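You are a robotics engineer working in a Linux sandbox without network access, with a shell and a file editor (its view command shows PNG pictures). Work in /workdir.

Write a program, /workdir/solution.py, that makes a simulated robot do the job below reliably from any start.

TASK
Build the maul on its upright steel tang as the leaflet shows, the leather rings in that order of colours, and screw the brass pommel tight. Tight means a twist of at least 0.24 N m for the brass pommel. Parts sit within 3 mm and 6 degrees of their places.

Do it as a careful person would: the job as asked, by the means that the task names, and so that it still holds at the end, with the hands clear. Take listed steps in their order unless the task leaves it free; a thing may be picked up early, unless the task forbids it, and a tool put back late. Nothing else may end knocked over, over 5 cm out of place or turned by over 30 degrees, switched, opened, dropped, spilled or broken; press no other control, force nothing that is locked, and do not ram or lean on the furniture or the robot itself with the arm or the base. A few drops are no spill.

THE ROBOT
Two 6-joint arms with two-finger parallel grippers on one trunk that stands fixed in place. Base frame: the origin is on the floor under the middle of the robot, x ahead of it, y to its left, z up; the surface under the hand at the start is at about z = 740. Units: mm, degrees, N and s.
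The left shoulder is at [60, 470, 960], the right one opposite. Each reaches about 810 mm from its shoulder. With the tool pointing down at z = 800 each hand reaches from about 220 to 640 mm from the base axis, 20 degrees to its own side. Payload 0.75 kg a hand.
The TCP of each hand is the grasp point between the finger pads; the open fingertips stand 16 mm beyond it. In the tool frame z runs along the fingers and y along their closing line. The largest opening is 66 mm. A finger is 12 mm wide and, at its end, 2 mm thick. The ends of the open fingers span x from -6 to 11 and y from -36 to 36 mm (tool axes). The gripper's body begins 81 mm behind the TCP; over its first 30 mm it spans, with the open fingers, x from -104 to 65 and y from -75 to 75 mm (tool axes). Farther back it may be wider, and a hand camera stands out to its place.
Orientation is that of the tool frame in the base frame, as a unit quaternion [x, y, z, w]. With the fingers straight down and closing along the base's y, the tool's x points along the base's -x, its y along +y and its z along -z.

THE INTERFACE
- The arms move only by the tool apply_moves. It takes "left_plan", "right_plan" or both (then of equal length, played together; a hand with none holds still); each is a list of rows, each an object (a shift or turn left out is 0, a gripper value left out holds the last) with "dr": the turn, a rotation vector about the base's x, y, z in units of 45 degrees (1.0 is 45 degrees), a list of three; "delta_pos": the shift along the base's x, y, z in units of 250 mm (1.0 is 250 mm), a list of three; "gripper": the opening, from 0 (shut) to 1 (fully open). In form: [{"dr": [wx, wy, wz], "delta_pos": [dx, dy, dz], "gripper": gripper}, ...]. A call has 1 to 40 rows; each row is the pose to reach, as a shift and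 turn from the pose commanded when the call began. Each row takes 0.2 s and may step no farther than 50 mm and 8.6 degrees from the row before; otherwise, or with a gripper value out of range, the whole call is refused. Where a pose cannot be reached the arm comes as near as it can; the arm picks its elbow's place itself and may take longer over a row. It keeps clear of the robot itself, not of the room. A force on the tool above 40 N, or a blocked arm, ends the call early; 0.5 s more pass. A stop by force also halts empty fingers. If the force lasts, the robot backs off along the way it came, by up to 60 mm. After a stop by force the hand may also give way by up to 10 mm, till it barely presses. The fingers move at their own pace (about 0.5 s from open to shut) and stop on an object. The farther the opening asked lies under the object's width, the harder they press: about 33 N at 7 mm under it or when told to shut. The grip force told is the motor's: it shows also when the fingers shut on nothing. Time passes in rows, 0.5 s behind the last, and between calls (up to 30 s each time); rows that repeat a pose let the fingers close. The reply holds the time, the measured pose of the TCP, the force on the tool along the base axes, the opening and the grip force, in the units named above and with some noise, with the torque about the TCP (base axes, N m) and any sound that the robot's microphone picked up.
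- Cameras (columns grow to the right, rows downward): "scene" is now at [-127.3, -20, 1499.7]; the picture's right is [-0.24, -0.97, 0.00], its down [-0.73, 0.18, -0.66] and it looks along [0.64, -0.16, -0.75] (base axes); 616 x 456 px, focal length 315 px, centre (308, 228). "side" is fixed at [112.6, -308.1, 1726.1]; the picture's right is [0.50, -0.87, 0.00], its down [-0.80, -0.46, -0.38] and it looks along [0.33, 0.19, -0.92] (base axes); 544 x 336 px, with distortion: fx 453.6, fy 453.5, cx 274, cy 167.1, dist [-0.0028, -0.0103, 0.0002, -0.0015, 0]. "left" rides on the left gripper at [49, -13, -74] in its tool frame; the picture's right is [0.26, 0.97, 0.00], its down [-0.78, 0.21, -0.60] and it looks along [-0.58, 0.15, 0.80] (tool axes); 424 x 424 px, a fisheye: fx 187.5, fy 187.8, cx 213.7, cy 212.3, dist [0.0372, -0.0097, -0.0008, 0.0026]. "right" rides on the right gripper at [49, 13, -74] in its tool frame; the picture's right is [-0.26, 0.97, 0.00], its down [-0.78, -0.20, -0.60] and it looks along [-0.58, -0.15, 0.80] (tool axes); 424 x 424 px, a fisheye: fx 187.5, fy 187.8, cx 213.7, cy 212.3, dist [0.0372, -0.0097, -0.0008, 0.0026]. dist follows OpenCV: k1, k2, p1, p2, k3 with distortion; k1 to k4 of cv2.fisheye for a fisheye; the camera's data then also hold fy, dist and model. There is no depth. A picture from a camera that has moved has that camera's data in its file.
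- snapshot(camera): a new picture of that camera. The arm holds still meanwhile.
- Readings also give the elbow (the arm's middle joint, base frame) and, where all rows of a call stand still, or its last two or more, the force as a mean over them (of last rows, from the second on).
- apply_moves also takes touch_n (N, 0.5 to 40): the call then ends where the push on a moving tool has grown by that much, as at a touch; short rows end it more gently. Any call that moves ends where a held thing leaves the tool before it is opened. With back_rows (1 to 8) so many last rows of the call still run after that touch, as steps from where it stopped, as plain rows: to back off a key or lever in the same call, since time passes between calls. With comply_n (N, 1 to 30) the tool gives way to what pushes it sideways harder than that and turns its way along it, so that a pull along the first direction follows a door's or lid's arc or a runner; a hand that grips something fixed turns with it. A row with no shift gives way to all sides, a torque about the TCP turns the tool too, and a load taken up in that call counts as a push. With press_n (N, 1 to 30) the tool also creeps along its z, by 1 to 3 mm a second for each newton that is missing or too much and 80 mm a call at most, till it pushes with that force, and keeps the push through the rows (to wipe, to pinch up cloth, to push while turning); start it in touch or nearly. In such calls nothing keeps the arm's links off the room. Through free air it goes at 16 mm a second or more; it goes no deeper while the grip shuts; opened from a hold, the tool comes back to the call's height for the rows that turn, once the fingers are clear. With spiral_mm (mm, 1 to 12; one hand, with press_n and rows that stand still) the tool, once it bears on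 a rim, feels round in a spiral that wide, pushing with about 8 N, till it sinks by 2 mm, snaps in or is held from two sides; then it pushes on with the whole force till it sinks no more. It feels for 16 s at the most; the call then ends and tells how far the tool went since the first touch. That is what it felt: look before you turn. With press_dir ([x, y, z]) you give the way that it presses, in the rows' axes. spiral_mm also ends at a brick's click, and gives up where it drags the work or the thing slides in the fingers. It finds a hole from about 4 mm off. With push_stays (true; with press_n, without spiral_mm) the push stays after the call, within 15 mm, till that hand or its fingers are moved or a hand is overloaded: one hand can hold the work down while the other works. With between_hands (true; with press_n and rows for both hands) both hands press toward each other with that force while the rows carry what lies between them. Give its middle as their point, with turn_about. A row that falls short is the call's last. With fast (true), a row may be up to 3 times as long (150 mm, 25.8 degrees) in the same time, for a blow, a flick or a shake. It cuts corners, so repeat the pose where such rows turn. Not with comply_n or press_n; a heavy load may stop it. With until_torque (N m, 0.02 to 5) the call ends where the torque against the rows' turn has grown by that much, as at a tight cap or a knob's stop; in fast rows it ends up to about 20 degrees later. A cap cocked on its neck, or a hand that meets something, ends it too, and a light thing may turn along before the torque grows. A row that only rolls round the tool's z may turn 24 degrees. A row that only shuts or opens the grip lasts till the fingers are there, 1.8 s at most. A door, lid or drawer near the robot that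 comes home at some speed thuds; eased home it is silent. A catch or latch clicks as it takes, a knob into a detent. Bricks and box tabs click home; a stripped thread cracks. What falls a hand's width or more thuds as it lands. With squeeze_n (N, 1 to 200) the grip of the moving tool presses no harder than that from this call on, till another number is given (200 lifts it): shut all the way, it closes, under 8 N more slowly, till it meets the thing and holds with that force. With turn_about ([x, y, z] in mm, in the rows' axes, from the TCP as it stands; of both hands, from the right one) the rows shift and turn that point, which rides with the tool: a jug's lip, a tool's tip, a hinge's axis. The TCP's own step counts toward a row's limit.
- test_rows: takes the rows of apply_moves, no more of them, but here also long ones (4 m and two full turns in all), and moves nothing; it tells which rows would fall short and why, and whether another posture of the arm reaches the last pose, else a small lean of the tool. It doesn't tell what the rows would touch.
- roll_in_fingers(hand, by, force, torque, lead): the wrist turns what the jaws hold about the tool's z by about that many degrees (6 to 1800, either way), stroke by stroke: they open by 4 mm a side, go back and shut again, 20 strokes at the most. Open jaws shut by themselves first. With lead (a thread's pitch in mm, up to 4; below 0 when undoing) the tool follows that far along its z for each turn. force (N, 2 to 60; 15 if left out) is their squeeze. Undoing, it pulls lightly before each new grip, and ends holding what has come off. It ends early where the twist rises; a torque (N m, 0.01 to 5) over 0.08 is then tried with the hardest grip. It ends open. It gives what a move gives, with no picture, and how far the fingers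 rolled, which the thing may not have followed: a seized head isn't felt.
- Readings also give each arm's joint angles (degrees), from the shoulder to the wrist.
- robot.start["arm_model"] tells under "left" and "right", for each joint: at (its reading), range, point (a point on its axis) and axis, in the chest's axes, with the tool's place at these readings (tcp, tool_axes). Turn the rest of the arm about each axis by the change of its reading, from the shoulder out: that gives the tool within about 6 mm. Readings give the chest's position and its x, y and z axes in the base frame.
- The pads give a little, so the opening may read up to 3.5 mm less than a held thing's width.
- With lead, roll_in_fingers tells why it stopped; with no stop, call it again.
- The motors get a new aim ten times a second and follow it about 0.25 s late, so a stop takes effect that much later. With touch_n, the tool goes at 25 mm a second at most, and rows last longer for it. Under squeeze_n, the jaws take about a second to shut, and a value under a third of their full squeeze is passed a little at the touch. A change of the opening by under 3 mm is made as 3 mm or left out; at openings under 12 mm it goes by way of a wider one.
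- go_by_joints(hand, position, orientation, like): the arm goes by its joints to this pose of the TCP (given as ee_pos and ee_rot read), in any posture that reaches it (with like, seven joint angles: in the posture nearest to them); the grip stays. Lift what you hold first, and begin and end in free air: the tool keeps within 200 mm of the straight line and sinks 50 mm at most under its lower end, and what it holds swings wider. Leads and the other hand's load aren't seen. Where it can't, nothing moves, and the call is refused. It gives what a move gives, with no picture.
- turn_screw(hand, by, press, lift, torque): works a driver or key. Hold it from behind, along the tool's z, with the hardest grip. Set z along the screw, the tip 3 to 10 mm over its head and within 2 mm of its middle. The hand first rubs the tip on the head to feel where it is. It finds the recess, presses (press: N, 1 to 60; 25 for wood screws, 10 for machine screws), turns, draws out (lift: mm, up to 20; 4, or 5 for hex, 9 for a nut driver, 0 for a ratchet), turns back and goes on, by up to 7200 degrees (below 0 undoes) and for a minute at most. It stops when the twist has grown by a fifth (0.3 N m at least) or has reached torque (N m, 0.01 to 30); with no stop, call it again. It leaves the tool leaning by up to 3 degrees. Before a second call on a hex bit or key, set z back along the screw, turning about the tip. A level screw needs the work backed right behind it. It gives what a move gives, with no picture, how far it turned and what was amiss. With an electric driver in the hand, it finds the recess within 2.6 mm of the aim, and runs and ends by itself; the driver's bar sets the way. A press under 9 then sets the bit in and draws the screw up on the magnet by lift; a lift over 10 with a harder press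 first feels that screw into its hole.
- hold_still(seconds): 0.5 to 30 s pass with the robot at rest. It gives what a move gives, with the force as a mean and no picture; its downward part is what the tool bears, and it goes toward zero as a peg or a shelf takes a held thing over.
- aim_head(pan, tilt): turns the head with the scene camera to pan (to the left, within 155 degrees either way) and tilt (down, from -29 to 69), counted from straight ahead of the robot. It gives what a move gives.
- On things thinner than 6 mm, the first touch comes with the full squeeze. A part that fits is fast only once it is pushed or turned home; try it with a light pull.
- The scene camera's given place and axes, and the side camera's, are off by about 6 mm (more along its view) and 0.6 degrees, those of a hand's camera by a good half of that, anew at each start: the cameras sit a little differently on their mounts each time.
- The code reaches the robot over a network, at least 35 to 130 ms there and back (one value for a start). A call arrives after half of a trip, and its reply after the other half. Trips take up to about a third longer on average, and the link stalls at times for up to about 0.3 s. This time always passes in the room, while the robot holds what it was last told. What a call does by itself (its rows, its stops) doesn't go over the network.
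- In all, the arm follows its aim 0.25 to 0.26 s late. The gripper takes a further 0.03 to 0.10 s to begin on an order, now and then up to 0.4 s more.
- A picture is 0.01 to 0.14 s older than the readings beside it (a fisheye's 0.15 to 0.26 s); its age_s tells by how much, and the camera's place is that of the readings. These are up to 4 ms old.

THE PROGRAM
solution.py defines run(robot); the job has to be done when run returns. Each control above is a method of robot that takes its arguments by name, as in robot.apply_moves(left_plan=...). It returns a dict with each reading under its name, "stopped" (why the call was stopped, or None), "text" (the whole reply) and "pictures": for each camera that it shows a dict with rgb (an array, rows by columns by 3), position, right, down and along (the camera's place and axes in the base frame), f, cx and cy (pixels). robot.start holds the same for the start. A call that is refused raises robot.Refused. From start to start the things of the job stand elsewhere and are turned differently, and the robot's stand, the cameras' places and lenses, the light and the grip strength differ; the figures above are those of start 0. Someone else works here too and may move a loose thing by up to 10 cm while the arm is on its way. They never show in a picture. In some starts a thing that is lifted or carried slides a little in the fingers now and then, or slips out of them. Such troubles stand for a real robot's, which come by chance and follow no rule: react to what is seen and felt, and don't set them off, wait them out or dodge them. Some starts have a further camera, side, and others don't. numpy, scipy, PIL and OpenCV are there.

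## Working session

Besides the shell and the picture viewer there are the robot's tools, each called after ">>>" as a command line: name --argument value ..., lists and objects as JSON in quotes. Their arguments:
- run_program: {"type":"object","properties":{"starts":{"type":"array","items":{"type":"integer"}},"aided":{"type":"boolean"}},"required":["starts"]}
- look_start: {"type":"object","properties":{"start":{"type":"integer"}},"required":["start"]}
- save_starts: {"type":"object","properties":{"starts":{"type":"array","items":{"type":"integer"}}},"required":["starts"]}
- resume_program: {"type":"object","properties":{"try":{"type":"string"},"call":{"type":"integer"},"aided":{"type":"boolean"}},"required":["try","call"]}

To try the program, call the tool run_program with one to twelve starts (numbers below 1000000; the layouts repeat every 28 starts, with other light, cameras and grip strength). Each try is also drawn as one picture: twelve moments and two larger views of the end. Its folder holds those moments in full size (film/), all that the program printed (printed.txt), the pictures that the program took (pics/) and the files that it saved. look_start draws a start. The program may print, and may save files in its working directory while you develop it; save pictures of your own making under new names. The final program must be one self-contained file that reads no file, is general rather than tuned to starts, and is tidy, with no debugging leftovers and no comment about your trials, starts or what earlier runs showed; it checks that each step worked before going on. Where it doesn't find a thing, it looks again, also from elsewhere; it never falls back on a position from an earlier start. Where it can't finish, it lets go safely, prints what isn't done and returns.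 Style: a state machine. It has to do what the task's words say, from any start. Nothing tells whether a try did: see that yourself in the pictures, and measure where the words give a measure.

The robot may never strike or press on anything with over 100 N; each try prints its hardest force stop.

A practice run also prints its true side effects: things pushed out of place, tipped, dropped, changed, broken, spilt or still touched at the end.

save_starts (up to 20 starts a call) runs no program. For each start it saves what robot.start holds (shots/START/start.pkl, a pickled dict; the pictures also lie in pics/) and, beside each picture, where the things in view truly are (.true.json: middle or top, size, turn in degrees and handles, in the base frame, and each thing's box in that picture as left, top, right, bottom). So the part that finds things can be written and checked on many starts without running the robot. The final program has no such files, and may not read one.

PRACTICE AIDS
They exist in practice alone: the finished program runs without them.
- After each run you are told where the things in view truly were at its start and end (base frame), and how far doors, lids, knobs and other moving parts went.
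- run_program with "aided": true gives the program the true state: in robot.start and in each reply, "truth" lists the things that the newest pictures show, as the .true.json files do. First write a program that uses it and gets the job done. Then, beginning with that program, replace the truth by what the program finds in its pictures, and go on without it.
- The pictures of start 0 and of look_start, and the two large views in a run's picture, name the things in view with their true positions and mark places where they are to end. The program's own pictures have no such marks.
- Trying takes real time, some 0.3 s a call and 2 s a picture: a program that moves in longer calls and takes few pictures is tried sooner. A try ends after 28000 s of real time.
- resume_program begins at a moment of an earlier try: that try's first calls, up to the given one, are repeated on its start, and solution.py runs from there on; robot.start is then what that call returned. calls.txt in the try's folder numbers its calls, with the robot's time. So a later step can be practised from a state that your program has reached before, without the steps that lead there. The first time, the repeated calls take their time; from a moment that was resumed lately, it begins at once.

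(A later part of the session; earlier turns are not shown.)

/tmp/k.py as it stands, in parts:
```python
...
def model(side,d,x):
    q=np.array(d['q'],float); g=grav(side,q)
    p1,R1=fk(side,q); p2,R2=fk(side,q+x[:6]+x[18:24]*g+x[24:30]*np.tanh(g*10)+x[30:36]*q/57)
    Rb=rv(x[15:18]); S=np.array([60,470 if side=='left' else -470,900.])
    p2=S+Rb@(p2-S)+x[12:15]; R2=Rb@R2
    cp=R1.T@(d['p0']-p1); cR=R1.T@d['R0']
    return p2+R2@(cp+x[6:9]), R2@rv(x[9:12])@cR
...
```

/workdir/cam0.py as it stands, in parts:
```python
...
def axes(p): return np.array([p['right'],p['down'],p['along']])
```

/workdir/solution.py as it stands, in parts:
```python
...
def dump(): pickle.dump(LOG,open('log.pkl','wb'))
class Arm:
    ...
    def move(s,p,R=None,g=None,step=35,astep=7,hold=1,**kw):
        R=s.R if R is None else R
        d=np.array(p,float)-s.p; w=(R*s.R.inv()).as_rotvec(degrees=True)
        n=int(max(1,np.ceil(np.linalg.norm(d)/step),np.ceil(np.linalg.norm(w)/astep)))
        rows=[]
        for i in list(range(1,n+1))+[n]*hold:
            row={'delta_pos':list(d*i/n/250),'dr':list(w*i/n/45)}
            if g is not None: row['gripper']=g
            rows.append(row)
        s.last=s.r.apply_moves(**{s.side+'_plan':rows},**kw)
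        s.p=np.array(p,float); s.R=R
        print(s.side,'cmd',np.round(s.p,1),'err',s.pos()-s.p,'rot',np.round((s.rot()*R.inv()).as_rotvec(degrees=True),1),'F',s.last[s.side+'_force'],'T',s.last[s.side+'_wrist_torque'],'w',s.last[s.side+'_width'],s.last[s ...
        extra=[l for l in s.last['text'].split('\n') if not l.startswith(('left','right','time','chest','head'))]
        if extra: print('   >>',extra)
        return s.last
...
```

View /workdir/v/a.png

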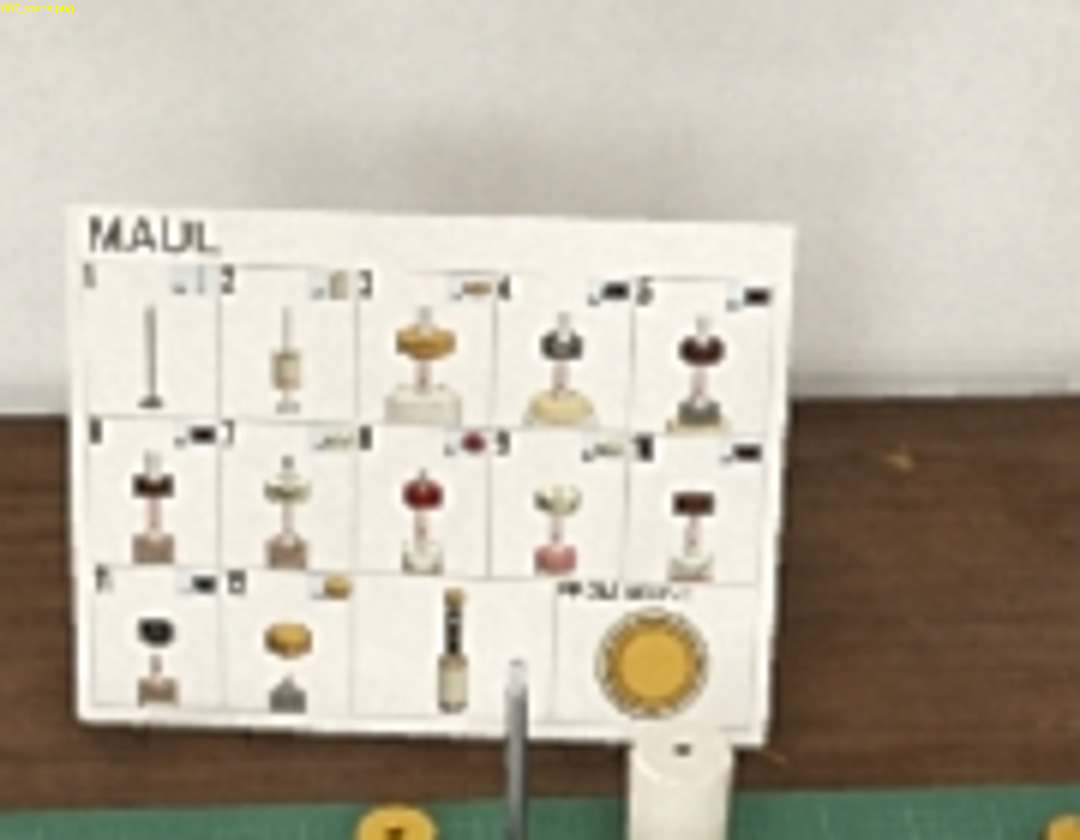

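```bash
mkdir -p /workdir/src; cd /workdir/src
cat > a_geom.py <<'E'
"""Builds the maul on its tang in the leaflet's order and screws the pommel tight.

Places are given in the board's frame: the origin lies on the floor under the tang, x runs along
the mat's short side away from the robot, z is up. Units are mm, degrees, N and N m. A pose is a
4 x 4 matrix; a twist is a turn (rotation vector) followed by a shift, both along the board's axes.
"""
from dataclasses import dataclass

import cv2
import numpy as np
from scipy.spatial.transform import Rotation

X, Y, Z = np.eye(3)

TABLE_Z, MAT_Z, BLOCK_Z, SEAT_Z, TANG_TOP = 740.0, 752.0, 761.0, 765.0, 953.0
MAT_LOW, MAT_HIGH = np.array([-190.0, -370.0]), np.array([120.0, 370.0])
BLOCK_HALF, TANG_RADIUS, THREAD_RADIUS, THREAD_LENGTH = 45.0, 5.0, 4.0, 16.0


@dataclass(frozen=True)
class Kind:
    name: str
    colour: str
    radius: float
    height: float


HEAD = Kind("head", "white", 27.0, 70.0)
COLLAR = Kind("collar", "brass", 22.0, 10.0)
POMMEL = Kind("pommel", "brass", 17.5, 22.0)
RINGS = {colour: Kind(colour + " ring", colour, 16.0, 12.0)
         for colour in ("black", "brown", "red", "white", "blue", "green")}


@dataclass(eq=False)
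class Part:
    kind: Kind
    centre: np.ndarray
    axis: np.ndarray


class Trouble(Exception):
    """A step did not work out."""


# ---------------------------------------------------------------- geometry

def length(v):
    return np.linalg.norm(v, axis=-1)


def unit(v):
    v = np.asarray(v, float)
    return v / np.maximum(length(v), 1e-9)[..., None]


def angle_between(a, b):
    return np.degrees(np.arccos(np.clip(np.sum(unit(a) * unit(b), -1), -1, 1)))


def heading(angle):
    a = np.radians(angle)
    return np.stack([np.cos(a), np.sin(a), 0 * a], -1)


def grid(*axes):
    return np.stack(np.meshgrid(*axes, indexing="ij"), -1).reshape(-1, len(axes)).astype(float)


def turn(vector):
    """Rotation matrices from rotation vectors."""
    vector = np.array(vector, float)
    matrices = Rotation.from_rotvec(vector.reshape(-1, 3), degrees=True).as_matrix()
    return matrices.reshape(vector.shape[:-1] + (3, 3))


def turn_vector(matrix):
    vectors = Rotation.from_matrix(np.array(matrix).reshape(-1, 3, 3)).as_rotvec(degrees=True)
    return vectors.reshape(matrix.shape[:-2] + (3,))


def about(axis, angle):
    return turn(np.multiply.outer(angle, axis))


def rotate(matrix, vector):
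    return (matrix @ np.asarray(vector, float)[..., None])[..., 0]


def pose_of(matrix, place):
    pose = np.zeros(np.broadcast_shapes(np.shape(matrix)[:-2], np.shape(place)[:-1]) + (4, 4))
    pose[..., :3, :3], pose[..., :3, 3], pose[..., 3, 3] = matrix, place, 1
    return pose


def carry(pose, points):
    return rotate(pose[..., :3, :3], points) + pose[..., :3, 3]


def inverse(pose):
    back = np.swapaxes(pose[..., :3, :3], -1, -2)
    return pose_of(back, -rotate(back, pose[..., :3, 3]))


def twisted(pose, twist):
    twist = np.asarray(twist, float)
    return pose_of(turn(twist[..., :3]) @ pose[..., :3, :3], pose[..., :3, 3] + twist[..., 3:])


def shifted(pose, shift):
    return pose_of(pose[..., :3, :3], pose[..., :3, 3] + shift)


def twist_to(goal, pose):
    """The twist that takes pose to goal."""
    matrix = goal[..., :3, :3] @ np.swapaxes(pose[..., :3, :3], -1, -2)
    return np.concatenate([turn_vector(matrix), goal[..., :3, 3] - pose[..., :3, 3]], -1)


def attitude(yaw, tilt):
    """Fingers closing level and leaning by tilt from straight down toward yaw, camera below."""
    return about(Z, yaw) @ about(Y, 180 - np.asarray(tilt, float))


def slopes(function, x, step=0.01):
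    """Value and Jacobian of a function that takes a stack of arguments."""
    values = function(x + np.vstack([np.zeros(len(x)), step * np.eye(len(x))]))
    return values[0], np.moveaxis(values[1:] - values[0], 0, -1) / step


E
cat > b_arm.py <<'E'
# ---------------------------------------------------------------- kinematics

UPPER_ARM, FOREARM, HAND = np.array([60.0, 0.0, 300.0]), 300.0, 199.8
JOINT_LOW = np.array([-120.0, -95.0, 16.0, -165.0, 12.0, -165.0])
JOINT_HIGH = np.array([120.0, 68.0, 168.0, 165.0, 120.0, 165.0])
FULL_OPENING = 66.0


def forward(q):
    """The tool's pose from the shoulder."""
    waist = about(Z, q[..., 0])
    forearm = waist @ about(Y, q[..., 1] + q[..., 2])
    tool = forearm @ about(Z, q[..., 3]) @ about(Y, q[..., 4]) @ about(Z, q[..., 5])
    return pose_of(tool, elbow_of(q) + FOREARM * forearm[..., 2] + HAND * tool[..., 2])


def elbow_of(q):
    return about(Z, q[..., 0]) @ about(Y, q[..., 1]) @ UPPER_ARM


def backward(pose):
    """Joint angles with the elbow up and the wrist bent down; out of reach, a straight arm."""
    wrist = pose[..., :3, 3] - HAND * pose[..., :3, 2]
    span, upper = length(wrist), length(UPPER_ARM)
    waist = np.degrees(np.arctan2(wrist[..., 1], wrist[..., 0]))
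    lean = angle_between(wrist, Z)

    def corner(near, far):
        cosine = (near ** 2 + span ** 2 - far ** 2) / (2 * near * span)
        return np.degrees(np.arccos(np.clip(cosine, -1, 1)))

    shoulder = lean - corner(upper, FOREARM) - angle_between(UPPER_ARM, Z)
    forearm = lean + corner(FOREARM, upper)
    rest = about(Y, -forearm) @ about(Z, -waist) @ pose[..., :3, :3]
    return np.stack([waist, shoulder, forearm - shoulder,
                     np.degrees(np.arctan2(rest[..., 1, 2], rest[..., 0, 2])),
                     np.degrees(np.arccos(np.clip(rest[..., 2, 2], -1, 1))),
                     np.degrees(np.arctan2(rest[..., 2, 1], -rest[..., 2, 0]))], -1)


def joint_room(q):
    """How far the nearest joint is from the end of its usable range."""
    return np.minimum(q - JOINT_LOW, JOINT_HIGH - q).min(-1)


def weight_on_joints(q):
    """The share of its greatest gravity load that each joint bears."""
    forearm = about(Y, q[..., 1] + q[..., 2])
    wrist = forearm @ about(Z, q[..., 3])
    hand = (wrist @ about(Y, q[..., 4]))[..., 2]
    upper = about(Y, q[..., 1]) @ unit(UPPER_ARM)
    moment = np.cross(Z, hand)
    none = 0 * hand[..., 0]
    return np.stack([none, (upper + 0.7 * forearm[..., 2] + 0.15 * hand)[..., 0] / 1.85,
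                     (forearm[..., 2] + 0.25 * hand)[..., 0] / 1.25,
                     np.sum(moment * forearm[..., 2], -1), np.sum(moment * wrist[..., 1], -1),
                     none], -1)


class ArmModel:
    """Where the hand truly is for given joint angles, learnt from what its camera sees.

    The unknowns are joint offsets, joint sag, a twist of the shoulder and a twist of the hand.
    """

    SPREAD = np.array([3.0, 3, 3, 4, 4, 4] + [1.0] * 6
                      + [0.7, 0.7, 1.2, 12, 12, 5] + [0.5, 0.5, 0.5, 1, 1, 1])
    UNEXPLAINED = np.diag(np.square([0.2, 0.2, 0.2, 0.8, 0.8, 0.8]))

    def __init__(self, shoulder):
        self.shoulder = shoulder
        self.errors = np.zeros(len(self.SPREAD))
        self.covariance = np.diag(self.SPREAD ** 2)
        self.sightings = []

    def pose(self, q, errors=None):
        e = self.errors if errors is None else errors
        bent = q + e[..., :6] + e[..., 6:12] * weight_on_joints(q)
        return (twisted(self.shoulder, e[..., 12:18]) @ forward(bent)
                @ twisted(np.eye(4), e[..., 18:]))

    def joints(self, pose):
        e = self.errors
        bent = backward(inverse(twisted(self.shoulder, e[12:18])) @ pose
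                        @ inverse(twisted(np.eye(4), e[18:])))
        q = bent - e[:6]
        for _ in range(2):
            q = bent - e[:6] - e[6:12] * weight_on_joints(q)
        return q

    def doubt(self, q):
        """Covariance of the twist between the modelled and the true pose."""
        pose = self.pose(q)
        _, jacobian = slopes(lambda e: twist_to(self.pose(q, e), pose), self.errors)
        return jacobian @ self.covariance @ jacobian.T + self.UNEXPLAINED

    def learn(self, q, pose, information):
        noise = np.linalg.inv(information + 1e-4 * np.eye(6)) + self.UNEXPLAINED
        self.sightings.append((q, pose, np.linalg.inv(np.linalg.cholesky(noise))))
        qs, poses, whiteners = map(np.array, zip(*self.sightings))
        for _ in range(2):
            misfit, jacobian = slopes(
                lambda e: rotate(whiteners, twist_to(self.pose(qs, e[:, None]), poses)), self.errors)
            weight = np.repeat(1 / (1 + np.sum(misfit ** 2, 1) / 25), 6)
            jacobian = jacobian.reshape(-1, len(self.errors))
            self.covariance = np.linalg.inv(
                jacobian.T @ (weight[:, None] * jacobian) + np.diag(self.SPREAD ** -2))
            self.errors = self.errors - self.covariance @ (
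                jacobian.T @ (weight * misfit.ravel()) + self.errors / self.SPREAD ** 2)


# ---------------------------------------------------------------- moving an arm

FINGER_BALLS = np.array([[3, 1, 11, 5.5], [3, 3, 2, 8], [3, 7, -12, 11], [3, 13, -30, 15],
                         [3, 24, -50, 21]], float)
BODY_BALLS = np.array([[0, -52, -88, 28], [0, -18, -88, 30], [0, 18, -88, 30], [0, 52, -88, 28],
                       [-48, 0, -96, 29], [-82, 0, -96, 28], [50, -10, -80, 21], [50, 10, -80, 21],
                       [0, 0, -125, 45], [0, 0, -165, 40], [0, 0, -200, 42]], float)
FINGERS = 2 * len(FINGER_BALLS)


class Arm:
    """One arm. Its joints stick, so each is aimed ahead of its goal by the slack it has shown."""

    SLACK = np.array([0.2, 0.45, 0.3, 0.3, 0.3, 0.3])

    def __init__(self, robot, side):
        self.robot, self.side = robot, side
        self.mirror = np.array([-1, 1, 1, -1, 1, -1]) if side == "left" else np.ones(6)
        start = robot.start
        self.shoulder = np.add(start["chest position"], start["arm_model"][side]["point"][1])
        self.model = ArmModel(pose_of(np.eye(3), self.shoulder))
        self.correction = np.zeros(6)
        self.held = None
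        self.read(start)
        self.aim = self.q.copy()
        self.droop = np.zeros(6)
        eye = View(start["pictures"][side]).pose
        self.mount = inverse(shifted(self.reading, self.shoulder)) @ eye

    def read(self, reply):
        self.reply = reply
        self.reading = pose_of(Rotation.from_quat(reply[self.side + "_ee_rot"]).as_matrix(),
                               reply[self.side + "_ee_pos"] - self.shoulder)
        self.q = backward(self.reading)
        self.opening = reply[self.side + "_width"]
        self.force = np.array(reply[self.side + "_force"])
        self.torque = np.array(reply[self.side + "_wrist_torque"])

    @property
    def pose(self):
        return twisted(self.model.pose(self.q), self.correction)

    def joints(self, pose):
        return self.model.joints(twisted(pose, -self.correction))

    def balls(self, q, opening=None):
        """Centres and radii of balls that cover the fingers, the hand and the forearm."""
        half = (self.opening if opening is None else opening) / 2
        finger = FINGER_BALLS + [0, half, 0, 0]
        balls = np.vstack([finger, finger * [1, -1, 1, 1], BODY_BALLS])
        if self.held:
            kind = self.held.kind
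            balls = np.vstack([balls, np.r_[self.held.centre, np.hypot(kind.radius, kind.height / 2)]])
        pose = self.model.pose(q)[..., None, :, :]
        wrist = carry(pose, -HAND * Z)
        elbow = carry(self.model.shoulder, elbow_of(q))[..., None, :]
        forearm = wrist + (elbow - wrist) * np.linspace(0.15, 1, 6)[:, None]
        return (np.concatenate([carry(pose, balls[:, :3]), forearm], -2),
                np.r_[balls[:, 3], np.full(6, 40.0)])

    def send(self, aims, opening=None, **options):
        """Plays joint aims, one to a row."""
        for first in range(0, len(aims), 40):
            chunk = aims[first:first + 40]
            rows = [{"dr": (twist[:3] / 45).tolist(), "delta_pos": (twist[3:] / 250).tolist()}
                    for twist in twist_to(forward(chunk), forward(self.aim))]
            if opening is not None:
                rows[0]["gripper"] = min(opening / FULL_OPENING, 1.0)
            self.read(self.robot.apply_moves(**{self.side + "_plan": rows}, **options))
            self.aim = chunk[-1].copy()
            if self.reply["stopped"]:
                self.aim = self.q.copy()
                return False
        return True

    def follow(self, path, step=30.0, **options):
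        """Takes the joints along a path, with the tool going about step mm a row."""
        path = np.vstack([self.q, path])
        moves = twist_to(forward(path[1:]), forward(path[:-1]))
        cost = np.maximum.reduce([length(moves[:, 3:]), 5.5 * length(moves[:, :3]),
                                  3 * np.abs(np.diff(path, axis=0)).max(1)])
        along = np.r_[0, np.cumsum(cost + 1e-6)]
        count = int(np.ceil(1.3 * along[-1] / step))
        phase = np.linspace(0, 1, count + 1)
        at = along[-1] * (phase - 0.3 * np.sin(2 * np.pi * phase) / (2 * np.pi))
        path = np.stack([np.interp(at, along, joint) for joint in path.T], 1)
        side = np.clip((self.aim - self.q - self.droop) / self.SLACK, -1, 1)
        aims = []
        for goal, move in zip(path[1:], np.diff(path, axis=0)):
            side = np.clip(side + move / 0.02, -1, 1)
            aims.append(goal + self.droop + side * self.SLACK)
        done = self.send(np.array(aims + aims[-1:]), **options)
        self.last = (path[0], path[-1], side)
        if done:
            pushed = np.abs(side) == 1
            self.droop[pushed] = (self.aim - self.q - side * self.SLACK)[pushed]
        return done

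    def line_to(self, goal):
        twist = twist_to(goal, self.pose)
        count = int(max(length(twist[3:]) / 8, length(twist[:3]) / 2)) + 1
        return self.joints(twisted(self.pose, np.outer(np.arange(1, count + 1) / count, twist)))

    def glide(self, goal, step=12.0, **options):
        """Moves the tool in a straight line."""
        path = self.line_to(goal)
        if joint_room(path).min() < -5 or np.abs(np.diff(path, axis=0, prepend=[self.q])).max() > 30:
            raise Trouble("the %s arm cannot go there in a line" % self.side)
        return self.follow(path, step, **options)

    def settle(self, goal, within=0.6, tries=5):
        """Corrects until the tool is at the goal."""
        for _ in range(tries):
            twist = twist_to(goal, self.pose)
            if length(twist[3:]) < within and length(twist[:3]) < within:
                return True
            self.glide(goal)
        return False

    def grip(self, opening, **options):
        self.send(np.tile(self.aim, (5, 1)), opening, **options)


E
cat > c_view.py <<'E'
# ---------------------------------------------------------------- pictures

FINGERTIP = np.array([[-7.1, 0, -11], [-2.35, 0, 16], [8.7, -0.9, 16], [14.3, 14.5, -14.2]])
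FINGER_HULL = np.vstack([FINGERTIP, [[-16, 0, -62], [19, 30, -42], [19, 55, -45], [19, 55, -70],
                                     [15, 0, -70]]])


class View:
    """A picture with its camera's pose and lens."""

    def __init__(self, picture):
        self.rgb = picture["rgb"].astype(np.float32)
        left, _, right = np.linalg.svd(np.array([picture[k] for k in ("right", "down", "along")]).T)
        self.pose = pose_of(left @ right, picture["position"])
        self.focal = np.array([picture["f"], picture.get("fy", picture["f"])])
        self.middle = np.array([picture["cx"], picture["cy"]])
        self.fisheye = picture["dist"] if picture.get("model") == "fisheye" else None
        self.free = np.zeros(self.rgb.shape[:2], np.float32)
        self.free[2:-2, 2:-2] = 1
        if self.fisheye is not None:
            rows, columns = np.indices(self.free.shape)
            self.free[np.hypot(columns - self.middle[0], rows - self.middle[1]) > 205] = 0

    @property
    def eye(self):
        return self.pose[:3, 3]

    def stretch(self, angle):
        return 1 + sum(k * angle ** (2 * n + 2) for n, k in enumerate(self.fisheye))

    def project(self, points, pose=None):
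        pose = self.pose if pose is None else pose
        local = (points - pose[..., None, :3, 3]) @ pose[..., :3, :3]
        if self.fisheye is None:
            return self.middle + self.focal * local[..., :2] / np.maximum(local[..., 2:], 1e-3)
        angle = np.arctan2(length(local[..., :2]), local[..., 2])[..., None]
        return self.middle + self.focal * unit(local[..., :2]) * angle * self.stretch(angle)

    def rays(self, pixels):
        flat = (pixels - self.middle) / self.focal
        radius = length(flat)[..., None]
        angle = np.arctan(radius)
        for _ in range(0 if self.fisheye is None else 6):
            angle = radius / self.stretch(angle)
        return np.concatenate([unit(flat) * np.sin(angle), np.cos(angle)], -1) @ self.pose[:3, :3].T

    def on_level(self, pixels, z):
        rays = self.rays(pixels)
        return self.eye + rays * (z - self.eye[2]) / np.minimum(rays[..., 2:], -1e-3)

    def sample(self, pixels, image=None):
        image = self.rgb if image is None else image
        count = pixels.size // 2
        table = np.zeros((count + 512 - count % 512, 2), np.float32)
        table[:count] = pixels.reshape(-1, 2)
        values = cv2.remap(image, table.reshape(-1, 512, 2), None, cv2.INTER_LINEAR)
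        return values.reshape((-1,) + image.shape[2:])[:count].reshape(pixels.shape[:-1] + image.shape[2:])

    def hide(self, points, border=3):
        """Marks the picture of the hull of some points as not to be used."""
        ends = grid(range(len(points)), range(len(points)), (0, 0.25, 0.5))
        first, second = points[ends[:, 0].astype(int)], points[ends[:, 1].astype(int)]
        pixels = self.project(first + (second - first) * ends[:, 2:])
        hull = cv2.convexHull(np.clip(pixels, -999, 1999).astype(np.int32))
        cv2.fillConvexPoly(self.free, hull, 0)
        cv2.polylines(self.free, [hull], True, 0, 2 * border)

    def across(self, outline, reach):
        """Pixels every half pixel on lines that cross an outline from the inside out."""
        pixels = self.project(outline.points)
        along = unit(self.project(outline.points + 0.5 * outline.along) - pixels)
        normal = along[:, ::-1] * [1, -1]
        normal *= np.sign(np.sum((pixels - self.project(outline.inside)) * normal, 1))[:, None]
        return pixels[:, None] + np.arange(-reach, reach + 0.01, 0.5)[:, None] * normal[:, None], normal


@dataclass
class Outline:
    """Points on a thing's edge, the edge's direction there, and points on its inner side."""
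    points: np.ndarray
    along: np.ndarray
    inside: np.ndarray

    @staticmethod
    def line(start, end, inward, spacing, margin=0.0):
        count = max(2, int(length(end - start) / spacing))
        share = margin + (1 - 2 * margin) * (np.arange(count) + 0.5) / count
        points = start + np.outer(share, end - start)
        return Outline(points, np.tile(unit(end - start), (count, 1)), points + inward)

    @staticmethod
    def joined(outlines):
        return Outline(*(np.concatenate([getattr(o, name) for o in outlines])
                         for name in ("points", "along", "inside")))


def greenness(rgb):
    return (rgb[..., 1] - rgb[..., 0]) / (rgb[..., 1] + rgb[..., 0] + 20)


def is_green(rgb):
    return (greenness(rgb) > 0.09) & (rgb[..., 1] > 0.95 * rgb[..., 2])


def profiles(view, outline, reach):
    """Colours across an outline, with their pixels and whether those are free to be used."""
    pixels, normal = view.across(outline, reach)
    sideways = normal[:, None, ::-1] * [1, -1]
    colours = sum(view.sample(pixels + k * sideways) for k in (-1, 0, 1)) / 3
    return pixels, normal, colours, view.sample(pixels, view.free) > 0.99


def step_place(pixels, normal, colours, first, width, grey_weight):
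    """Where in a window of each profile the colour is half way between its two ends."""
    rows = np.arange(len(first))
    window = colours[rows[:, None], first[:, None] + np.arange(width)]
    inner, outer = window[:, :2].mean(1), window[:, -2:].mean(1)
    change = outer - inner
    probe = change - (1 - grey_weight) * change.mean(1, keepdims=True)
    share = rotate(window - inner[:, None], probe) / np.maximum(np.sum(change * probe, 1), 1e-6)[:, None]
    return pixels[rows, first] + normal * 0.5 * (np.sum(1 - np.clip(share, 0, 1), 1) - 0.5)[:, None]


def mat_edges(view, outline, reach):
    """Finds where the mat's green, on the inner side of an outline, ends."""
    pixels, normal, colours, free = profiles(view, outline, reach + 3)
    green, level = is_green(colours), greenness(colours)
    likely = green[:, :-12] & ~green[:, 12:] & free[:, :-12] & free[:, 12:]
    strength = np.where(likely, level[:, 4:-8] - level[:, 8:-4], 0)
    return step_place(pixels, normal, colours, strength.argmax(1), 13, 0.2), normal, strength.max(1) > 0.06


def board_outline(eye):
    """The mat's rim, and those top edges of the block that show against the mat."""
    lines = []
    for outward in (X, Y, -X, -Y):
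        along = np.cross(Z, outward)
        half = np.r_[MAT_HIGH - MAT_LOW, 0] / 2
        middle = np.r_[(MAT_HIGH + MAT_LOW) / 2, MAT_Z] + outward * half
        lines.append(Outline.line(middle - along * half, middle + along * half, -5 * outward, 8))
        if eye @ outward < BLOCK_HALF:
            middle, half = BLOCK_Z * Z + BLOCK_HALF * outward, BLOCK_HALF * along
            lines.append(Outline.line(middle - half, middle + half, 5 * outward, 6))
    return Outline.joined(lines)


def on_mat(points, margin=0.0):
    return np.all((points[..., :2] > MAT_LOW + margin) & (points[..., :2] < MAT_HIGH - margin), -1)


def refine(misfit, x, prior, scale):
    """Robust Gauss-Newton steps on misfits in pixels; prior is the information about x = 0."""
    for _ in range(3):
        errors, jacobian = slopes(misfit, x)
        weighted = jacobian.T / (1 + (errors / scale) ** 2) / 0.6 ** 2
        information = weighted @ jacobian
        x = x - np.linalg.solve(information + prior, weighted @ errors + prior @ x)
    return x, information, errors


def rough_turn(view, hand, mount):
    """The turn of the hand under which the green of the picture covers the mat best."""
    pixels = grid(range(4, view.free.shape[1], 8), range(4, view.free.shape[0], 8))
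    pixels = pixels[view.sample(pixels, view.free) > 0.99]
    green, rays = is_green(view.sample(pixels)), view.rays(pixels) @ view.pose[:3, :3]
    best = np.zeros(3)
    for step, count in ((3.0, 4), (1.0, 2)):
        turns = best + step * grid(*[range(-count, count + 1)] * 3)
        scores = []
        for pose in twisted(hand, np.c_[turns, 0 * turns]) @ mount:
            down = rays @ pose[:3, :3].T
            spots = pose[:3, 3] + down * (MAT_Z - pose[2, 3]) / np.minimum(down[:, 2:], -1e-3)
            scores.append(np.sum((on_mat(spots) & (np.abs(spots[:, :2]).max(1) > BLOCK_HALF)) == green))
        best = turns[np.argmax(np.array(scores) - 0.05 * length(turns) ** 2)]
    return np.r_[best, 0, 0, 0]


def register(view, hand, mount, doubt):
    """Corrects the pose of a camera's carrier by the board's edges in the picture.

    Returns the twist and the information about it that the picture gave.
    """
    lost = np.trace(doubt[:3, :3]) > 4
    view.pose = hand @ mount
    twist = rough_turn(view, hand, mount) if lost else np.zeros(6)
    for reach in (9, 7, 5, 3, 2, 2) if lost else (6, 3, 2):
        view.pose = twisted(hand, twist) @ mount
        outline = board_outline(view.eye)
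        edges, normal, found = mat_edges(view, outline, reach)
        points, edges, normal = outline.points[found], edges[found], normal[found]
        twist, information, errors = refine(
            lambda x: np.sum((view.project(points, twisted(hand, x) @ mount) - edges) * normal, -1),
            twist, np.linalg.inv(doubt), reach / 5)
    view.fit = (points, edges, errors)
    if len(errors) < 12 or np.median(np.abs(errors)) > 0.5:
        twist, information = np.zeros(6), np.zeros((6, 6))
    view.pose = twisted(hand, twist) @ mount
    return twist, information


def find_board(view):
    """The board's frame in the base frame, from a picture that shows the whole mat."""
    green = cv2.morphologyEx(is_green(cv2.blur(view.rgb, (2, 2))).astype(np.uint8), cv2.MORPH_OPEN,
                             np.ones((3, 3)))
    count, labels, stats, _ = cv2.connectedComponentsWithStats(green)
    for label in np.argsort(-stats[1:, cv2.CC_STAT_AREA])[:3] + 1:
        spots = view.on_level(np.argwhere(labels == label)[:, ::-1], MAT_Z)[:, :2]
        middle, size, yaw = cv2.minAreaRect(spots.astype(np.float32))
        if np.allclose(sorted(size), MAT_HIGH - MAT_LOW, atol=35):
            matrix = about(Z, (yaw + 90 * (size[0] > size[1]) + 90) % 180 - 90)
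            return pose_of(matrix, np.r_[middle, 0] - matrix @ np.r_[(MAT_LOW + MAT_HIGH) / 2, 0])
    return None


def finger_points(points, opening):
    """Points of one finger, given from its pad, on both fingers in the tool's frame."""
    finger = points + opening / 2 * Y
    return finger, finger * [1, -1, 1]


def fit_mount(view, mount, opening):
    """Corrects the camera's place on the hand by the dark fingertips in a picture."""
    outline = Outline.joined([
        Outline.line(tip[k], tip[k + 1], 0.3 * (tip.mean(0) - (tip[k] + tip[k + 1]) / 2), 2, margin)
        for tip in finger_points(FINGERTIP, opening) for k, margin in enumerate((0.1, 0.2, 0.1))])
    shift = np.zeros(3)
    for reach in (16, 10, 5, 3, 2):
        view.pose = shifted(mount, shift)
        pixels, normal, colours, _ = profiles(view, outline, reach + 2)
        light = np.log(colours.max(-1) + 8)
        strength = light[:, 8:] - light[:, :-8]
        found = strength.max(1) > 0.35
        edges = step_place(pixels, normal, colours, strength.argmax(1), 9, 1.0)[found]
        shift, _, errors = refine(
            lambda x: np.sum((view.project(outline.points[found], shifted(mount, x)) - edges)
                             * normal[found], -1), shift, np.eye(3) / 9, reach / 5)
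    if len(errors) < 25 or np.median(np.abs(errors)) > 0.6:
        raise Trouble("the fingertips do not show clearly")
    return shifted(mount, shift)


E
cat > d_bench.py <<'E'
# ---------------------------------------------------------------- the workplace

def cylinder_distance(points, centre, axis, radius, height):
    along = (points - centre) @ axis
    sideways = length(points - centre - along[..., None] * axis) - radius
    along = np.abs(along) - height / 2
    return np.hypot(np.maximum(sideways, 0), np.maximum(along, 0)) + np.minimum(np.maximum(sideways, along), 0)


class Bench:
    """What is known of the workplace, and both arms in it."""

    def __init__(self, robot):
        self.robot = robot
        self.arms = [Arm(robot, side) for side in ("left", "right")]
        self.board = np.eye(4)
        self.loose, self.stack = [], []
        self.random = np.random.default_rng(0)

    def other(self, arm):
        return self.arms[arm is self.arms[0]]

    def clearance(self, arm, q, opening=None, ignore=()):
        """How far each of the arm's balls stays from everything else."""
        centres, radii = arm.balls(q, opening)
        x, y, z = np.moveaxis(centres, -1, 0)
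        leaflet = np.maximum.reduce([0.94 * (138 - x) + 0.34 * (z - TABLE_Z), np.abs(y) - 310, z - 1005])
        distances = [z - np.where(on_mat(centres, -10), MAT_Z, TABLE_Z), leaflet,
                     np.maximum(np.maximum(np.abs(x), np.abs(y)) - BLOCK_HALF, z - SEAT_Z)]
        if "tang" not in ignore:
            distances.append(cylinder_distance(centres, TABLE_Z * Z, Z, TANG_RADIUS, 2 * (TANG_TOP - TABLE_Z)))
        distances += [cylinder_distance(centres, part.centre, part.axis, part.kind.radius, part.kind.height)
                      for part in self.loose + self.stack if part not in ignore]
        other = self.other(arm)
        distances += [length(centres - centre) - radius - 15
                      for centre, radius in zip(*other.balls(other.q))]
        return np.min(distances, 0) - radii

    def route(self, arm, goal, margin=25.0):
        """A clear path of the joints to the goal, through up to two postures on the way."""
        ends = self.clearance(arm, np.array([arm.q, goal]))
        share = np.linspace(0, 1, 16)[1:, None]

        def legs(postures):
            return np.concatenate([a[:, None] + (b - a)[:, None] * share
                                   for a, b in zip(postures, postures[1:])], 1)

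        for stops, spread in ((0, 0), (1, 8), (2, 8), (1, 20), (2, 20), (2, 35)):
            count = 40 if stops else 1
            between = [arm.q + (goal - arm.q) * self.random.uniform(k / stops, (k + 1) / stops, (count, 1))
                       + spread * (self.random.normal(size=(count, 6)) * [1, 1, 1, 0.5, 1, 0] - [0, 1.2, 0.3, 0, 0, 0])
                       for k in range(stops)]
            postures = [np.tile(arm.q, (count, 1)), *np.clip(between, JOINT_LOW, JOINT_HIGH).reshape(-1, count, 6),
                        np.tile(goal, (count, 1))]
            paths = legs(postures)
            centres = arm.balls(paths)[0]
            needed = np.minimum(margin, np.minimum(ends[0] - 2 + 0.2 * length(centres - arm.balls(arm.q)[0]),
                                                   ends[1] - 2 + 0.2 * length(centres - arm.balls(goal)[0])))
            clear = np.all(self.clearance(arm, paths) > needed, (1, 2))
            if clear.any():
                effort = length(np.diff(centres[:, :, 0], axis=1)).sum(1)
                return paths[np.argmin(np.where(clear, effort, np.inf))]
        raise Trouble("there is no clear way for the %s arm" % arm.side)

    def travel(self, arm, goal):
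        """Takes the arm round all obstacles to the given joint angles."""
        arm.correction = np.zeros(6)
        if not arm.follow(self.route(arm, goal)):
            raise Trouble("the %s arm was stopped on its way" % arm.side)

    @staticmethod
    def rest_posture(arm):
        return backward(pose_of(attitude(0, 10), [250, 0, 130])) + [-10 * arm.mirror[0], 0, 0, 0, 0, 0]

    def park(self, arm):
        if np.abs(arm.q - self.rest_posture(arm)).max() > 5:
            self.travel(arm, self.rest_posture(arm))

    def snapshot(self, camera):
        return View(self.robot.snapshot(camera=camera)["pictures"][camera])

    def look(self, arm):
        """A registered picture from the hand, which also corrects where the hand is believed to be."""
        view = self.snapshot(arm.side)
        view.pose = arm.mount
        for hull in finger_points(FINGER_HULL, arm.opening):
            view.hide(hull, 3 if arm.mount_known else 14)
        hand = arm.model.pose(arm.q)
        twist, information = register(view, hand, arm.mount, arm.model.doubt(arm.q))
        hand = twisted(hand, twist)
        if information.any() and not arm.held:
            arm.model.learn(arm.q, hand, information)
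        arm.correction = twist_to(hand, arm.model.pose(arm.q))
        view.information = information
        return view


E
cat > dev.py <<'E'


# ================= development harness =================
import pickle, time, traceback, sys
np.set_printoptions(precision=1, suppress=True, linewidth=220)
LOG = []
def note(tag, **kw): LOG.append(('note', tag, kw))
class Proxy:
    def __init__(s, robot): s._r = robot; s.start = robot.start; s.Refused = robot.Refused; s.truth = robot.start.get('truth'); s.n = 0
    def __getattr__(s, name):
        def call(**kw):
            r = getattr(s._r, name)(**kw); s.n += 1
            small = {k: v for k, v in r.items() if k != 'pictures'}
            small['pictures'] = {c: {k: (cv2.imencode('.png', v)[1] if k == 'rgb' else v) for k, v in p.items()} for c, p in (r.get('pictures') or {}).items()}
            LOG.append((name, kw, small))
            if r.get('truth'): s.truth = r['truth']
            if name != 'snapshot':
                extra = [l for l in r['text'].split('\n') if l and not l.startswith(('left', 'right', 'time', 'chest', 'head'))]
                if extra or r.get('stopped'): print('   >> call', s.n, name, r.get('stopped'), extra)
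            return r
        return call
def spy(cls, name, after):
    f = getattr(cls, name)
    def g(self, *a, **k):
        r = f(self, *a, **k); after(self, r, *a, **k); return r
    setattr(cls, name, g)
spy(Arm, 'follow', lambda s, r, *a, **k: note('follow', side=s.side, last=s.last, aim=s.aim.copy(), q=s.q.copy(), held=s.held and s.held.kind.name, force=s.force, torque=s.torque))
spy(Bench, 'look', lambda s, v, arm, *a, **k: note('look', side=arm.side, q=arm.q.copy(), pose=v.pose.copy(), mount=arm.mount.copy(), info=v.information, corr=arm.correction.copy(), opening=arm.opening, board=s.board, shoulder=arm.model.shoulder, errors=arm.model.errors.copy(), held=arm.held and arm.held.kind.name, n=len(v.fit[2]), med=np.median(abs(v.fit[2])) if len(v.fit[2]) else 9))
_run = run
def run(robot):
    p = Proxy(robot); t = time.process_time()
    try: _run(p)
    except Exception: print(traceback.format_exc()[-900:])
    finally:
        print('calls', p.n, 'cpu %.0f' % (time.process_time() - t))
        pickle.dump((robot.start, LOG), open('log.pkl', 'wb'))
E
cat > ../build.sh <<'E'
#!/bin/sh
# usage: build.sh main_file [nodev]
cd /workdir/src
cat [a-w]_*.py > /workdir/lib.py
if [ "$2" = nodev ]; then cat /workdir/lib.py $1 > /workdir/solution.py; else cat /workdir/lib.py $1 dev.py > /workdir/solution.py; fi
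python3 -m py_compile /workdir/solution.py
E
chmod +x ../build.sh
cat > x1.py <<'E'
def setup(robot):
    b=Bench(robot)
    for arm in b.arms:
        arm.mount_known=False
        up=shifted(arm.pose,(max(1080-arm.pose[2,3],5))*Z)
        arm.glide(up,30)
        arm.follow(np.linspace(arm.q,b.rest_posture(arm),20))
    robot.aim_head(pan=0,tilt=45)
    view=b.snapshot('scene')
    b.board=find_board(view)
    for arm in b.arms: arm.model.shoulder=inverse(b.board)@arm.model.shoulder
    tw,info=register(view,inverse(b.board)@view.pose,np.eye(4),np.diag([1.,1,1,400,400,400]))
    note('scene',pose=view.pose,board=b.board)
    print('board',b.board[:2,3],turn_vector(b.board[:3,:3])[2],tw,len(view.fit[2]))
    for arm in b.arms:
        s=-arm.mirror[0]
        views=[]; raw=[]
        for x,y,z,yaw,tilt in ((-160,200,1030,-20,5),(-120,120,1060,-50,15),(-100,260,980,-60,10),(-200,260,920,0,10),(-200,120,930,-35,40),(-120,80,1020,-30,50)):
            T=pose_of(attitude(yaw*s,tilt),[x,y*s,z]); q=arm.joints(T)
            while joint_room(q)<3 and q[2]<30:
                T=shifted(T,10*unit((arm.model.shoulder[:3,3]-T[:3,3])*[1,1,0])); q=arm.joints(T)
            if joint_room(q)<0: print('skip',q); continue
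            b.travel(arm,q)
            v=b.look(arm); views.append((arm.q.copy(),v))
            print(arm.side,len(v.fit[2]),'med %.2f'%np.median(abs(v.fit[2])),arm.correction,arm.q-q)
            if len(views)==3:
                v=View(robot.start['pictures'][arm.side]); v.rgb=np.median([w.rgb for _,w in views],0).astype(np.float32)
                old=arm.mount; arm.mount=fit_mount(v,arm.mount,arm.opening); arm.mount_known=True
                print('mount',arm.mount[:3,3]-old[:3,3])
                arm.model.sightings=[(q,T@old@inverse(arm.mount),W) for q,T,W in arm.model.sightings]
        print(arm.model.errors)
        b.park(arm)
    return b
def run(robot):
    b=setup(robot)
    arm=min(b.arms,key=lambda a:length(a.model.shoulder[:2,3]))
    d=-arm.model.shoulder[:3,3]; yaw=np.degrees(np.arctan2(d[1],d[0]))
    T=pose_of(attitude(yaw,45),[0,0,1000])
    b.travel(arm,arm.joints(shifted(T,-60*heading(yaw))))
    b.look(arm)
    rng=np.random.default_rng(0)
    for i in range(14):
        G=shifted(T,-40*heading(yaw)+rng.normal(size=3)*(10 if i<7 else 2))
        o=[]
        for k in range(3):
            arm.glide(G); o.append(twist_to(G,arm.pose)[3:])
        v=b.look(arm)
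        print(*o,'corr',arm.correction,len(v.fit[2]))
    q=arm.q+[3,-5,0,0,5,0]; P=shifted(forward(q),arm.shoulder)
    r=robot.go_by_joints(hand=arm.side,position=P[:3,3].tolist(),orientation=Rotation.from_matrix(P[:3,:3]).as_quat().tolist(),like=np.insert(q*arm.mirror,2,0).tolist())
    arm.read(r); print('gbj',arm.q-q,r['time'])
    arm.aim=q
    b.park(arm)
E
../build.sh x1.py; cd ..; python3 - <<'E'
import pickle,numpy as np
from lib import *
np.set_printoptions(precision=2,suppress=True,linewidth=200)
class R: pass
for s in (0,5):
    r=R(); r.start=pickle.load(open(f'shots/{s}/start.pkl','rb'))
    b=Bench(r)
    for a in b.arms: print(a.q*a.mirror,r.start[a.side+'_joint angles'],a.mount[:3,3],forward(a.q)[:3,3]-a.reading[:3,3],b.rest_posture(a))
E
```

```text
[61.98 26.28 57.09  0.07 97.96 61.76] [62.0, 26.4, 0.0, 57.0, 0.1, 98.0, 61.7] [ 49.53 -13.02 -73.68] [-0.  0.  0.] [ 10.   -27.04 110.86   0.    86.18   0.  ]
[30.88  7.73 85.66  0.04 87.79 30.65] [30.9, 7.9, 0.0, 85.5, 0.0, 87.9, 30.7] [ 48.98  13.35 -73.57] [ 0.  0. -0.] [-10.   -27.04 110.86   0.    86.18   0.  ]
[51.79 16.18 79.25 -0.1  85.81 51.57] [51.8, 16.3, 0.0, 79.2, 0.0, 85.8, 51.5] [ 47.93 -13.46 -73.48] [-0.  0.  0.] [ 10.   -27.04 110.86   0.    86.18   0.  ]
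[52.12 17.55 77.36 -0.   86.39 51.89] [52.1, 17.6, 0.0, 77.3, 0.0, 86.4, 51.8] [ 48.89  12.26 -73.85] [-0. -0.  0.] [-10.   -27.04 110.86   0.    86.18   0.  ]
```

>>> run_program --starts '[0,2,7]' --aided true

```text
start 0: the program ran to its end; ended at 12 s after 6 calls; force stops 0; side effects: none; picture: runs/007_start0/film.png
truly, at the start (base frame, mm): maul head middle [513.0, 39.0, 787.0], turned -141.0 degrees; brass collar middle [554.0, -360.0, 757.0], turned 39.0 degrees; leather grip ring middle [441.0, 92.0, 758.0], turned -90.0 degrees; leather grip ring middle [385.0, -476.0, 758.0], turned -62.0 degrees; leather grip ring middle [351.0, -135.0, 758.0], turned 56.0 degrees; leather grip ring middle [337.0, -417.0, 758.0], turned -85.0 degrees; leather grip ring middle [492.0, -76.0, 758.0], turned -158.0 degrees; leather grip ring middle [283.0, -169.0, 758.0], turned -8.0 degrees; leather grip ring middle [352.0, 8.0, 758.0], turned 79.0 degrees; leather grip ring middle [294.0, -347.0, 758.0], turned 32.0 degrees; brass pommel middle [504.0, -282.0, 763.0], turned -66.0 degrees; maul tang middle [466.0, -178.0, 853.0], turned -90.0 degrees; spare grip ring middle [441.0, -308.0, 758.0], turned -90.0 degrees; maul board middle [431.0, -178.0, 750.0], turned -90.0 degrees; spare grip ring middle [441.0, -48.0, 758.0], turned -90.0 degrees; maul leaflet middle [741.0, -258.0, 873.0], turned -91.0 degrees
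truly, at the end (base frame, mm): maul head middle [513.0, 39.0, 787.0], turned -141.0 degrees; brass collar middle [554.0, -360.0, 757.0], turned 39.0 degrees; leather grip ring middle [441.0, 92.0, 758.0], turned -90.0 degrees; leather grip ring middle [385.0, -476.0, 758.0], turned -62.0 degrees; leather grip ring middle [351.0, -135.0, 758.0], turned 56.0 degrees; leather grip ring middle [337.0, -417.0, 758.0], turned -85.0 degrees; leather grip ring middle [492.0, -76.0, 758.0], turned -158.0 degrees; leather grip ring middle [283.0, -169.0, 758.0], turned -8.0 degrees; leather grip ring middle [352.0, 8.0, 758.0], turned 79.0 degrees; leather grip ring middle [294.0, -347.0, 758.0], turned 32.0 degrees; brass pommel middle [504.0, -282.0, 763.0], turned -66.0 degrees; spare grip ring middle [441.0, -308.0, 758.0], turned -90.0 degrees
board [ 469.2 -171.7] 0.8401383161544802 [ 0.1  0.2 -0.  -2.8 -1.8  5.8] 265
    return _wrapfunc(a, 'clip', a_min, a_max, out=out, **kwargs)
    return _wrapit(obj, method, *args, **kwds)
    result = getattr(arr, method)(*args, **kwds)
    return um.clip(a, min, max, out=out, **kwargs)
           ~~~~~~~^^^^^^^^^^^^^^^^^^^^^^^^^^^^^^^^
ValueError: operands could not be broadcast together with shapes (0,) (6,) (6,) 

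calls 6 cpu 0

start 2: the program ran to its end; ended at 12 s after 6 calls; force stops 0; side effects: none; picture: runs/007_start2/film.png
truly, at the start (base frame, mm): maul head middle [678.0, 181.0, 787.0], turned -68.0 degrees; brass collar middle [663.0, -135.0, 757.0], turned 95.0 degrees; leather grip ring middle [541.0, 192.0, 758.0], turned -90.0 degrees; leather grip ring middle [413.0, -363.0, 758.0], turned 157.0 degrees; leather grip ring middle [450.0, 208.0, 758.0], turned -34.0 degrees; leather grip ring middle [526.0, -302.0, 758.0], turned 75.0 degrees; leather grip ring middle [414.0, -42.0, 758.0], turned -25.0 degrees; leather grip ring middle [395.0, 83.0, 758.0], turned 72.0 degrees; leather grip ring middle [384.0, -255.0, 758.0], turned 61.0 degrees; leather grip ring middle [539.0, -156.0, 758.0], turned 107.0 degrees; brass pommel middle [665.0, -245.0, 763.0], turned -1.0 degrees; spare grip ring middle [541.0, 52.0, 758.0], turned -90.0 degrees; maul tang middle [566.0, -78.0, 853.0], turned -90.0 degrees; maul board middle [531.0, -78.0, 750.0], turned -90.0 degrees
truly, at the end (base frame, mm): maul head middle [678.0, 181.0, 787.0], turned -68.0 degrees; brass collar middle [663.0, -135.0, 757.0], turned 95.0 degrees; leather grip ring middle [541.0, 192.0, 758.0], turned -90.0 degrees; leather grip ring middle [413.0, -363.0, 758.0], turned 157.0 degrees; leather grip ring middle [450.0, 208.0, 758.0], turned -34.0 degrees; leather grip ring middle [526.0, -302.0, 758.0], turned 75.0 degrees; leather grip ring middle [414.0, -42.0, 758.0], turned -25.0 degrees; leather grip ring middle [395.0, 83.0, 758.0], turned 72.0 degrees; leather grip ring middle [384.0, -255.0, 758.0], turned 61.0 degrees; leather grip ring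 middle [539.0, -156.0, 758.0], turned 107.0 degrees; brass pommel middle [665.0, -245.0, 763.0], turned -1.0 degrees
board [551.3 -90.3] -0.06394195556640625 [ 0.1 -0.   0.3 -9.6 -5.6  2.1] 258
    return _wrapfunc(a, 'clip', a_min, a_max, out=out, **kwargs)
    return _wrapit(obj, method, *args, **kwds)
    result = getattr(arr, method)(*args, **kwds)
    return um.clip(a, min, max, out=out, **kwargs)
           ~~~~~~~^^^^^^^^^^^^^^^^^^^^^^^^^^^^^^^^
ValueError: operands could not be broadcast together with shapes (0,) (6,) (6,) 

calls 6 cpu 0

start 7: the program ran to its end; ended at 13 s after 6 calls; force stops 0; side effects: none; picture: runs/007_start7/film.png
truly, at the start (base frame, mm): maul head middle [655.0, 104.0, 787.0], turned 17.0 degrees; brass collar middle [685.0, -146.0, 757.0], turned -134.0 degrees; leather grip ring middle [591.0, 242.0, 758.0], turned -90.0 degrees; leather grip ring middle [516.0, -278.0, 758.0], turned -20.0 degrees; leather grip ring middle [481.0, 67.0, 758.0], turned 137.0 degrees; leather grip ring middle [617.0, -369.0, 758.0], turned 3.0 degrees; leather grip ring middle [597.0, 302.0, 758.0], turned -32.0 degrees; leather grip ring middle [467.0, 226.0, 758.0], turned -161.0 degrees; leather grip ring middle [420.0, 102.0, 755.0], turned -84.0 degrees; leather grip ring middle [446.0, -87.0, 758.0], turned 156.0 degrees; brass pommel middle [689.0, -343.0, 763.0], turned 51.0 degrees; spare grip ring middle [591.0, -158.0, 758.0], turned -90.0 degrees; maul tang middle [616.0, -28.0, 853.0], turned -90.0 degrees; maul board middle [581.0, -28.0, 750.0], turned -90.0 degrees; spare grip ring middle [591.0, 102.0, 758.0], turned -90.0 degrees
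truly, at the end (base frame, mm): maul head middle [655.0, 104.0, 787.0], turned 17.0 degrees; brass collar middle [685.0, -146.0, 757.0], turned -134.0 degrees; leather grip ring middle [591.0, 242.0, 758.0], turned -90.0 degrees; leather grip ring middle [516.0, -278.0, 758.0], turned -20.0 degrees; leather grip ring middle [481.0, 67.0, 758.0], turned 137.0 degrees; leather grip ring middle [617.0, -369.0, 758.0], turned 3.0 degrees; leather grip ring middle [597.0, 302.0, 758.0], turned -32.0 degrees; leather grip ring middle [467.0, 226.0, 758.0], turned -161.0 degrees; leather grip ring middle [420.0, 102.0, 755.0], turned -84.0 degrees; leather grip ring middle [446.0, -87.0, 758.0], turned 156.0 degrees; brass pommel middle [689.0, -343.0, 763.0], turned 51.0 degrees
board [624.3 -20. ] 0.16647037863731384 [-0.2  1.  -0.2 12.1  3.8 12.4] 286
    return _wrapfunc(a, 'clip', a_min, a_max, out=out, **kwargs)
    return _wrapit(obj, method, *args, **kwds)
    result = getattr(arr, method)(*args, **kwds)
    return um.clip(a, min, max, out=out, **kwargs)
           ~~~~~~~^^^^^^^^^^^^^^^^^^^^^^^^^^^^^^^^
ValueError: operands could not be broadcast together with shapes (0,) (6,) (6,) 

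calls 6 cpu 0
```

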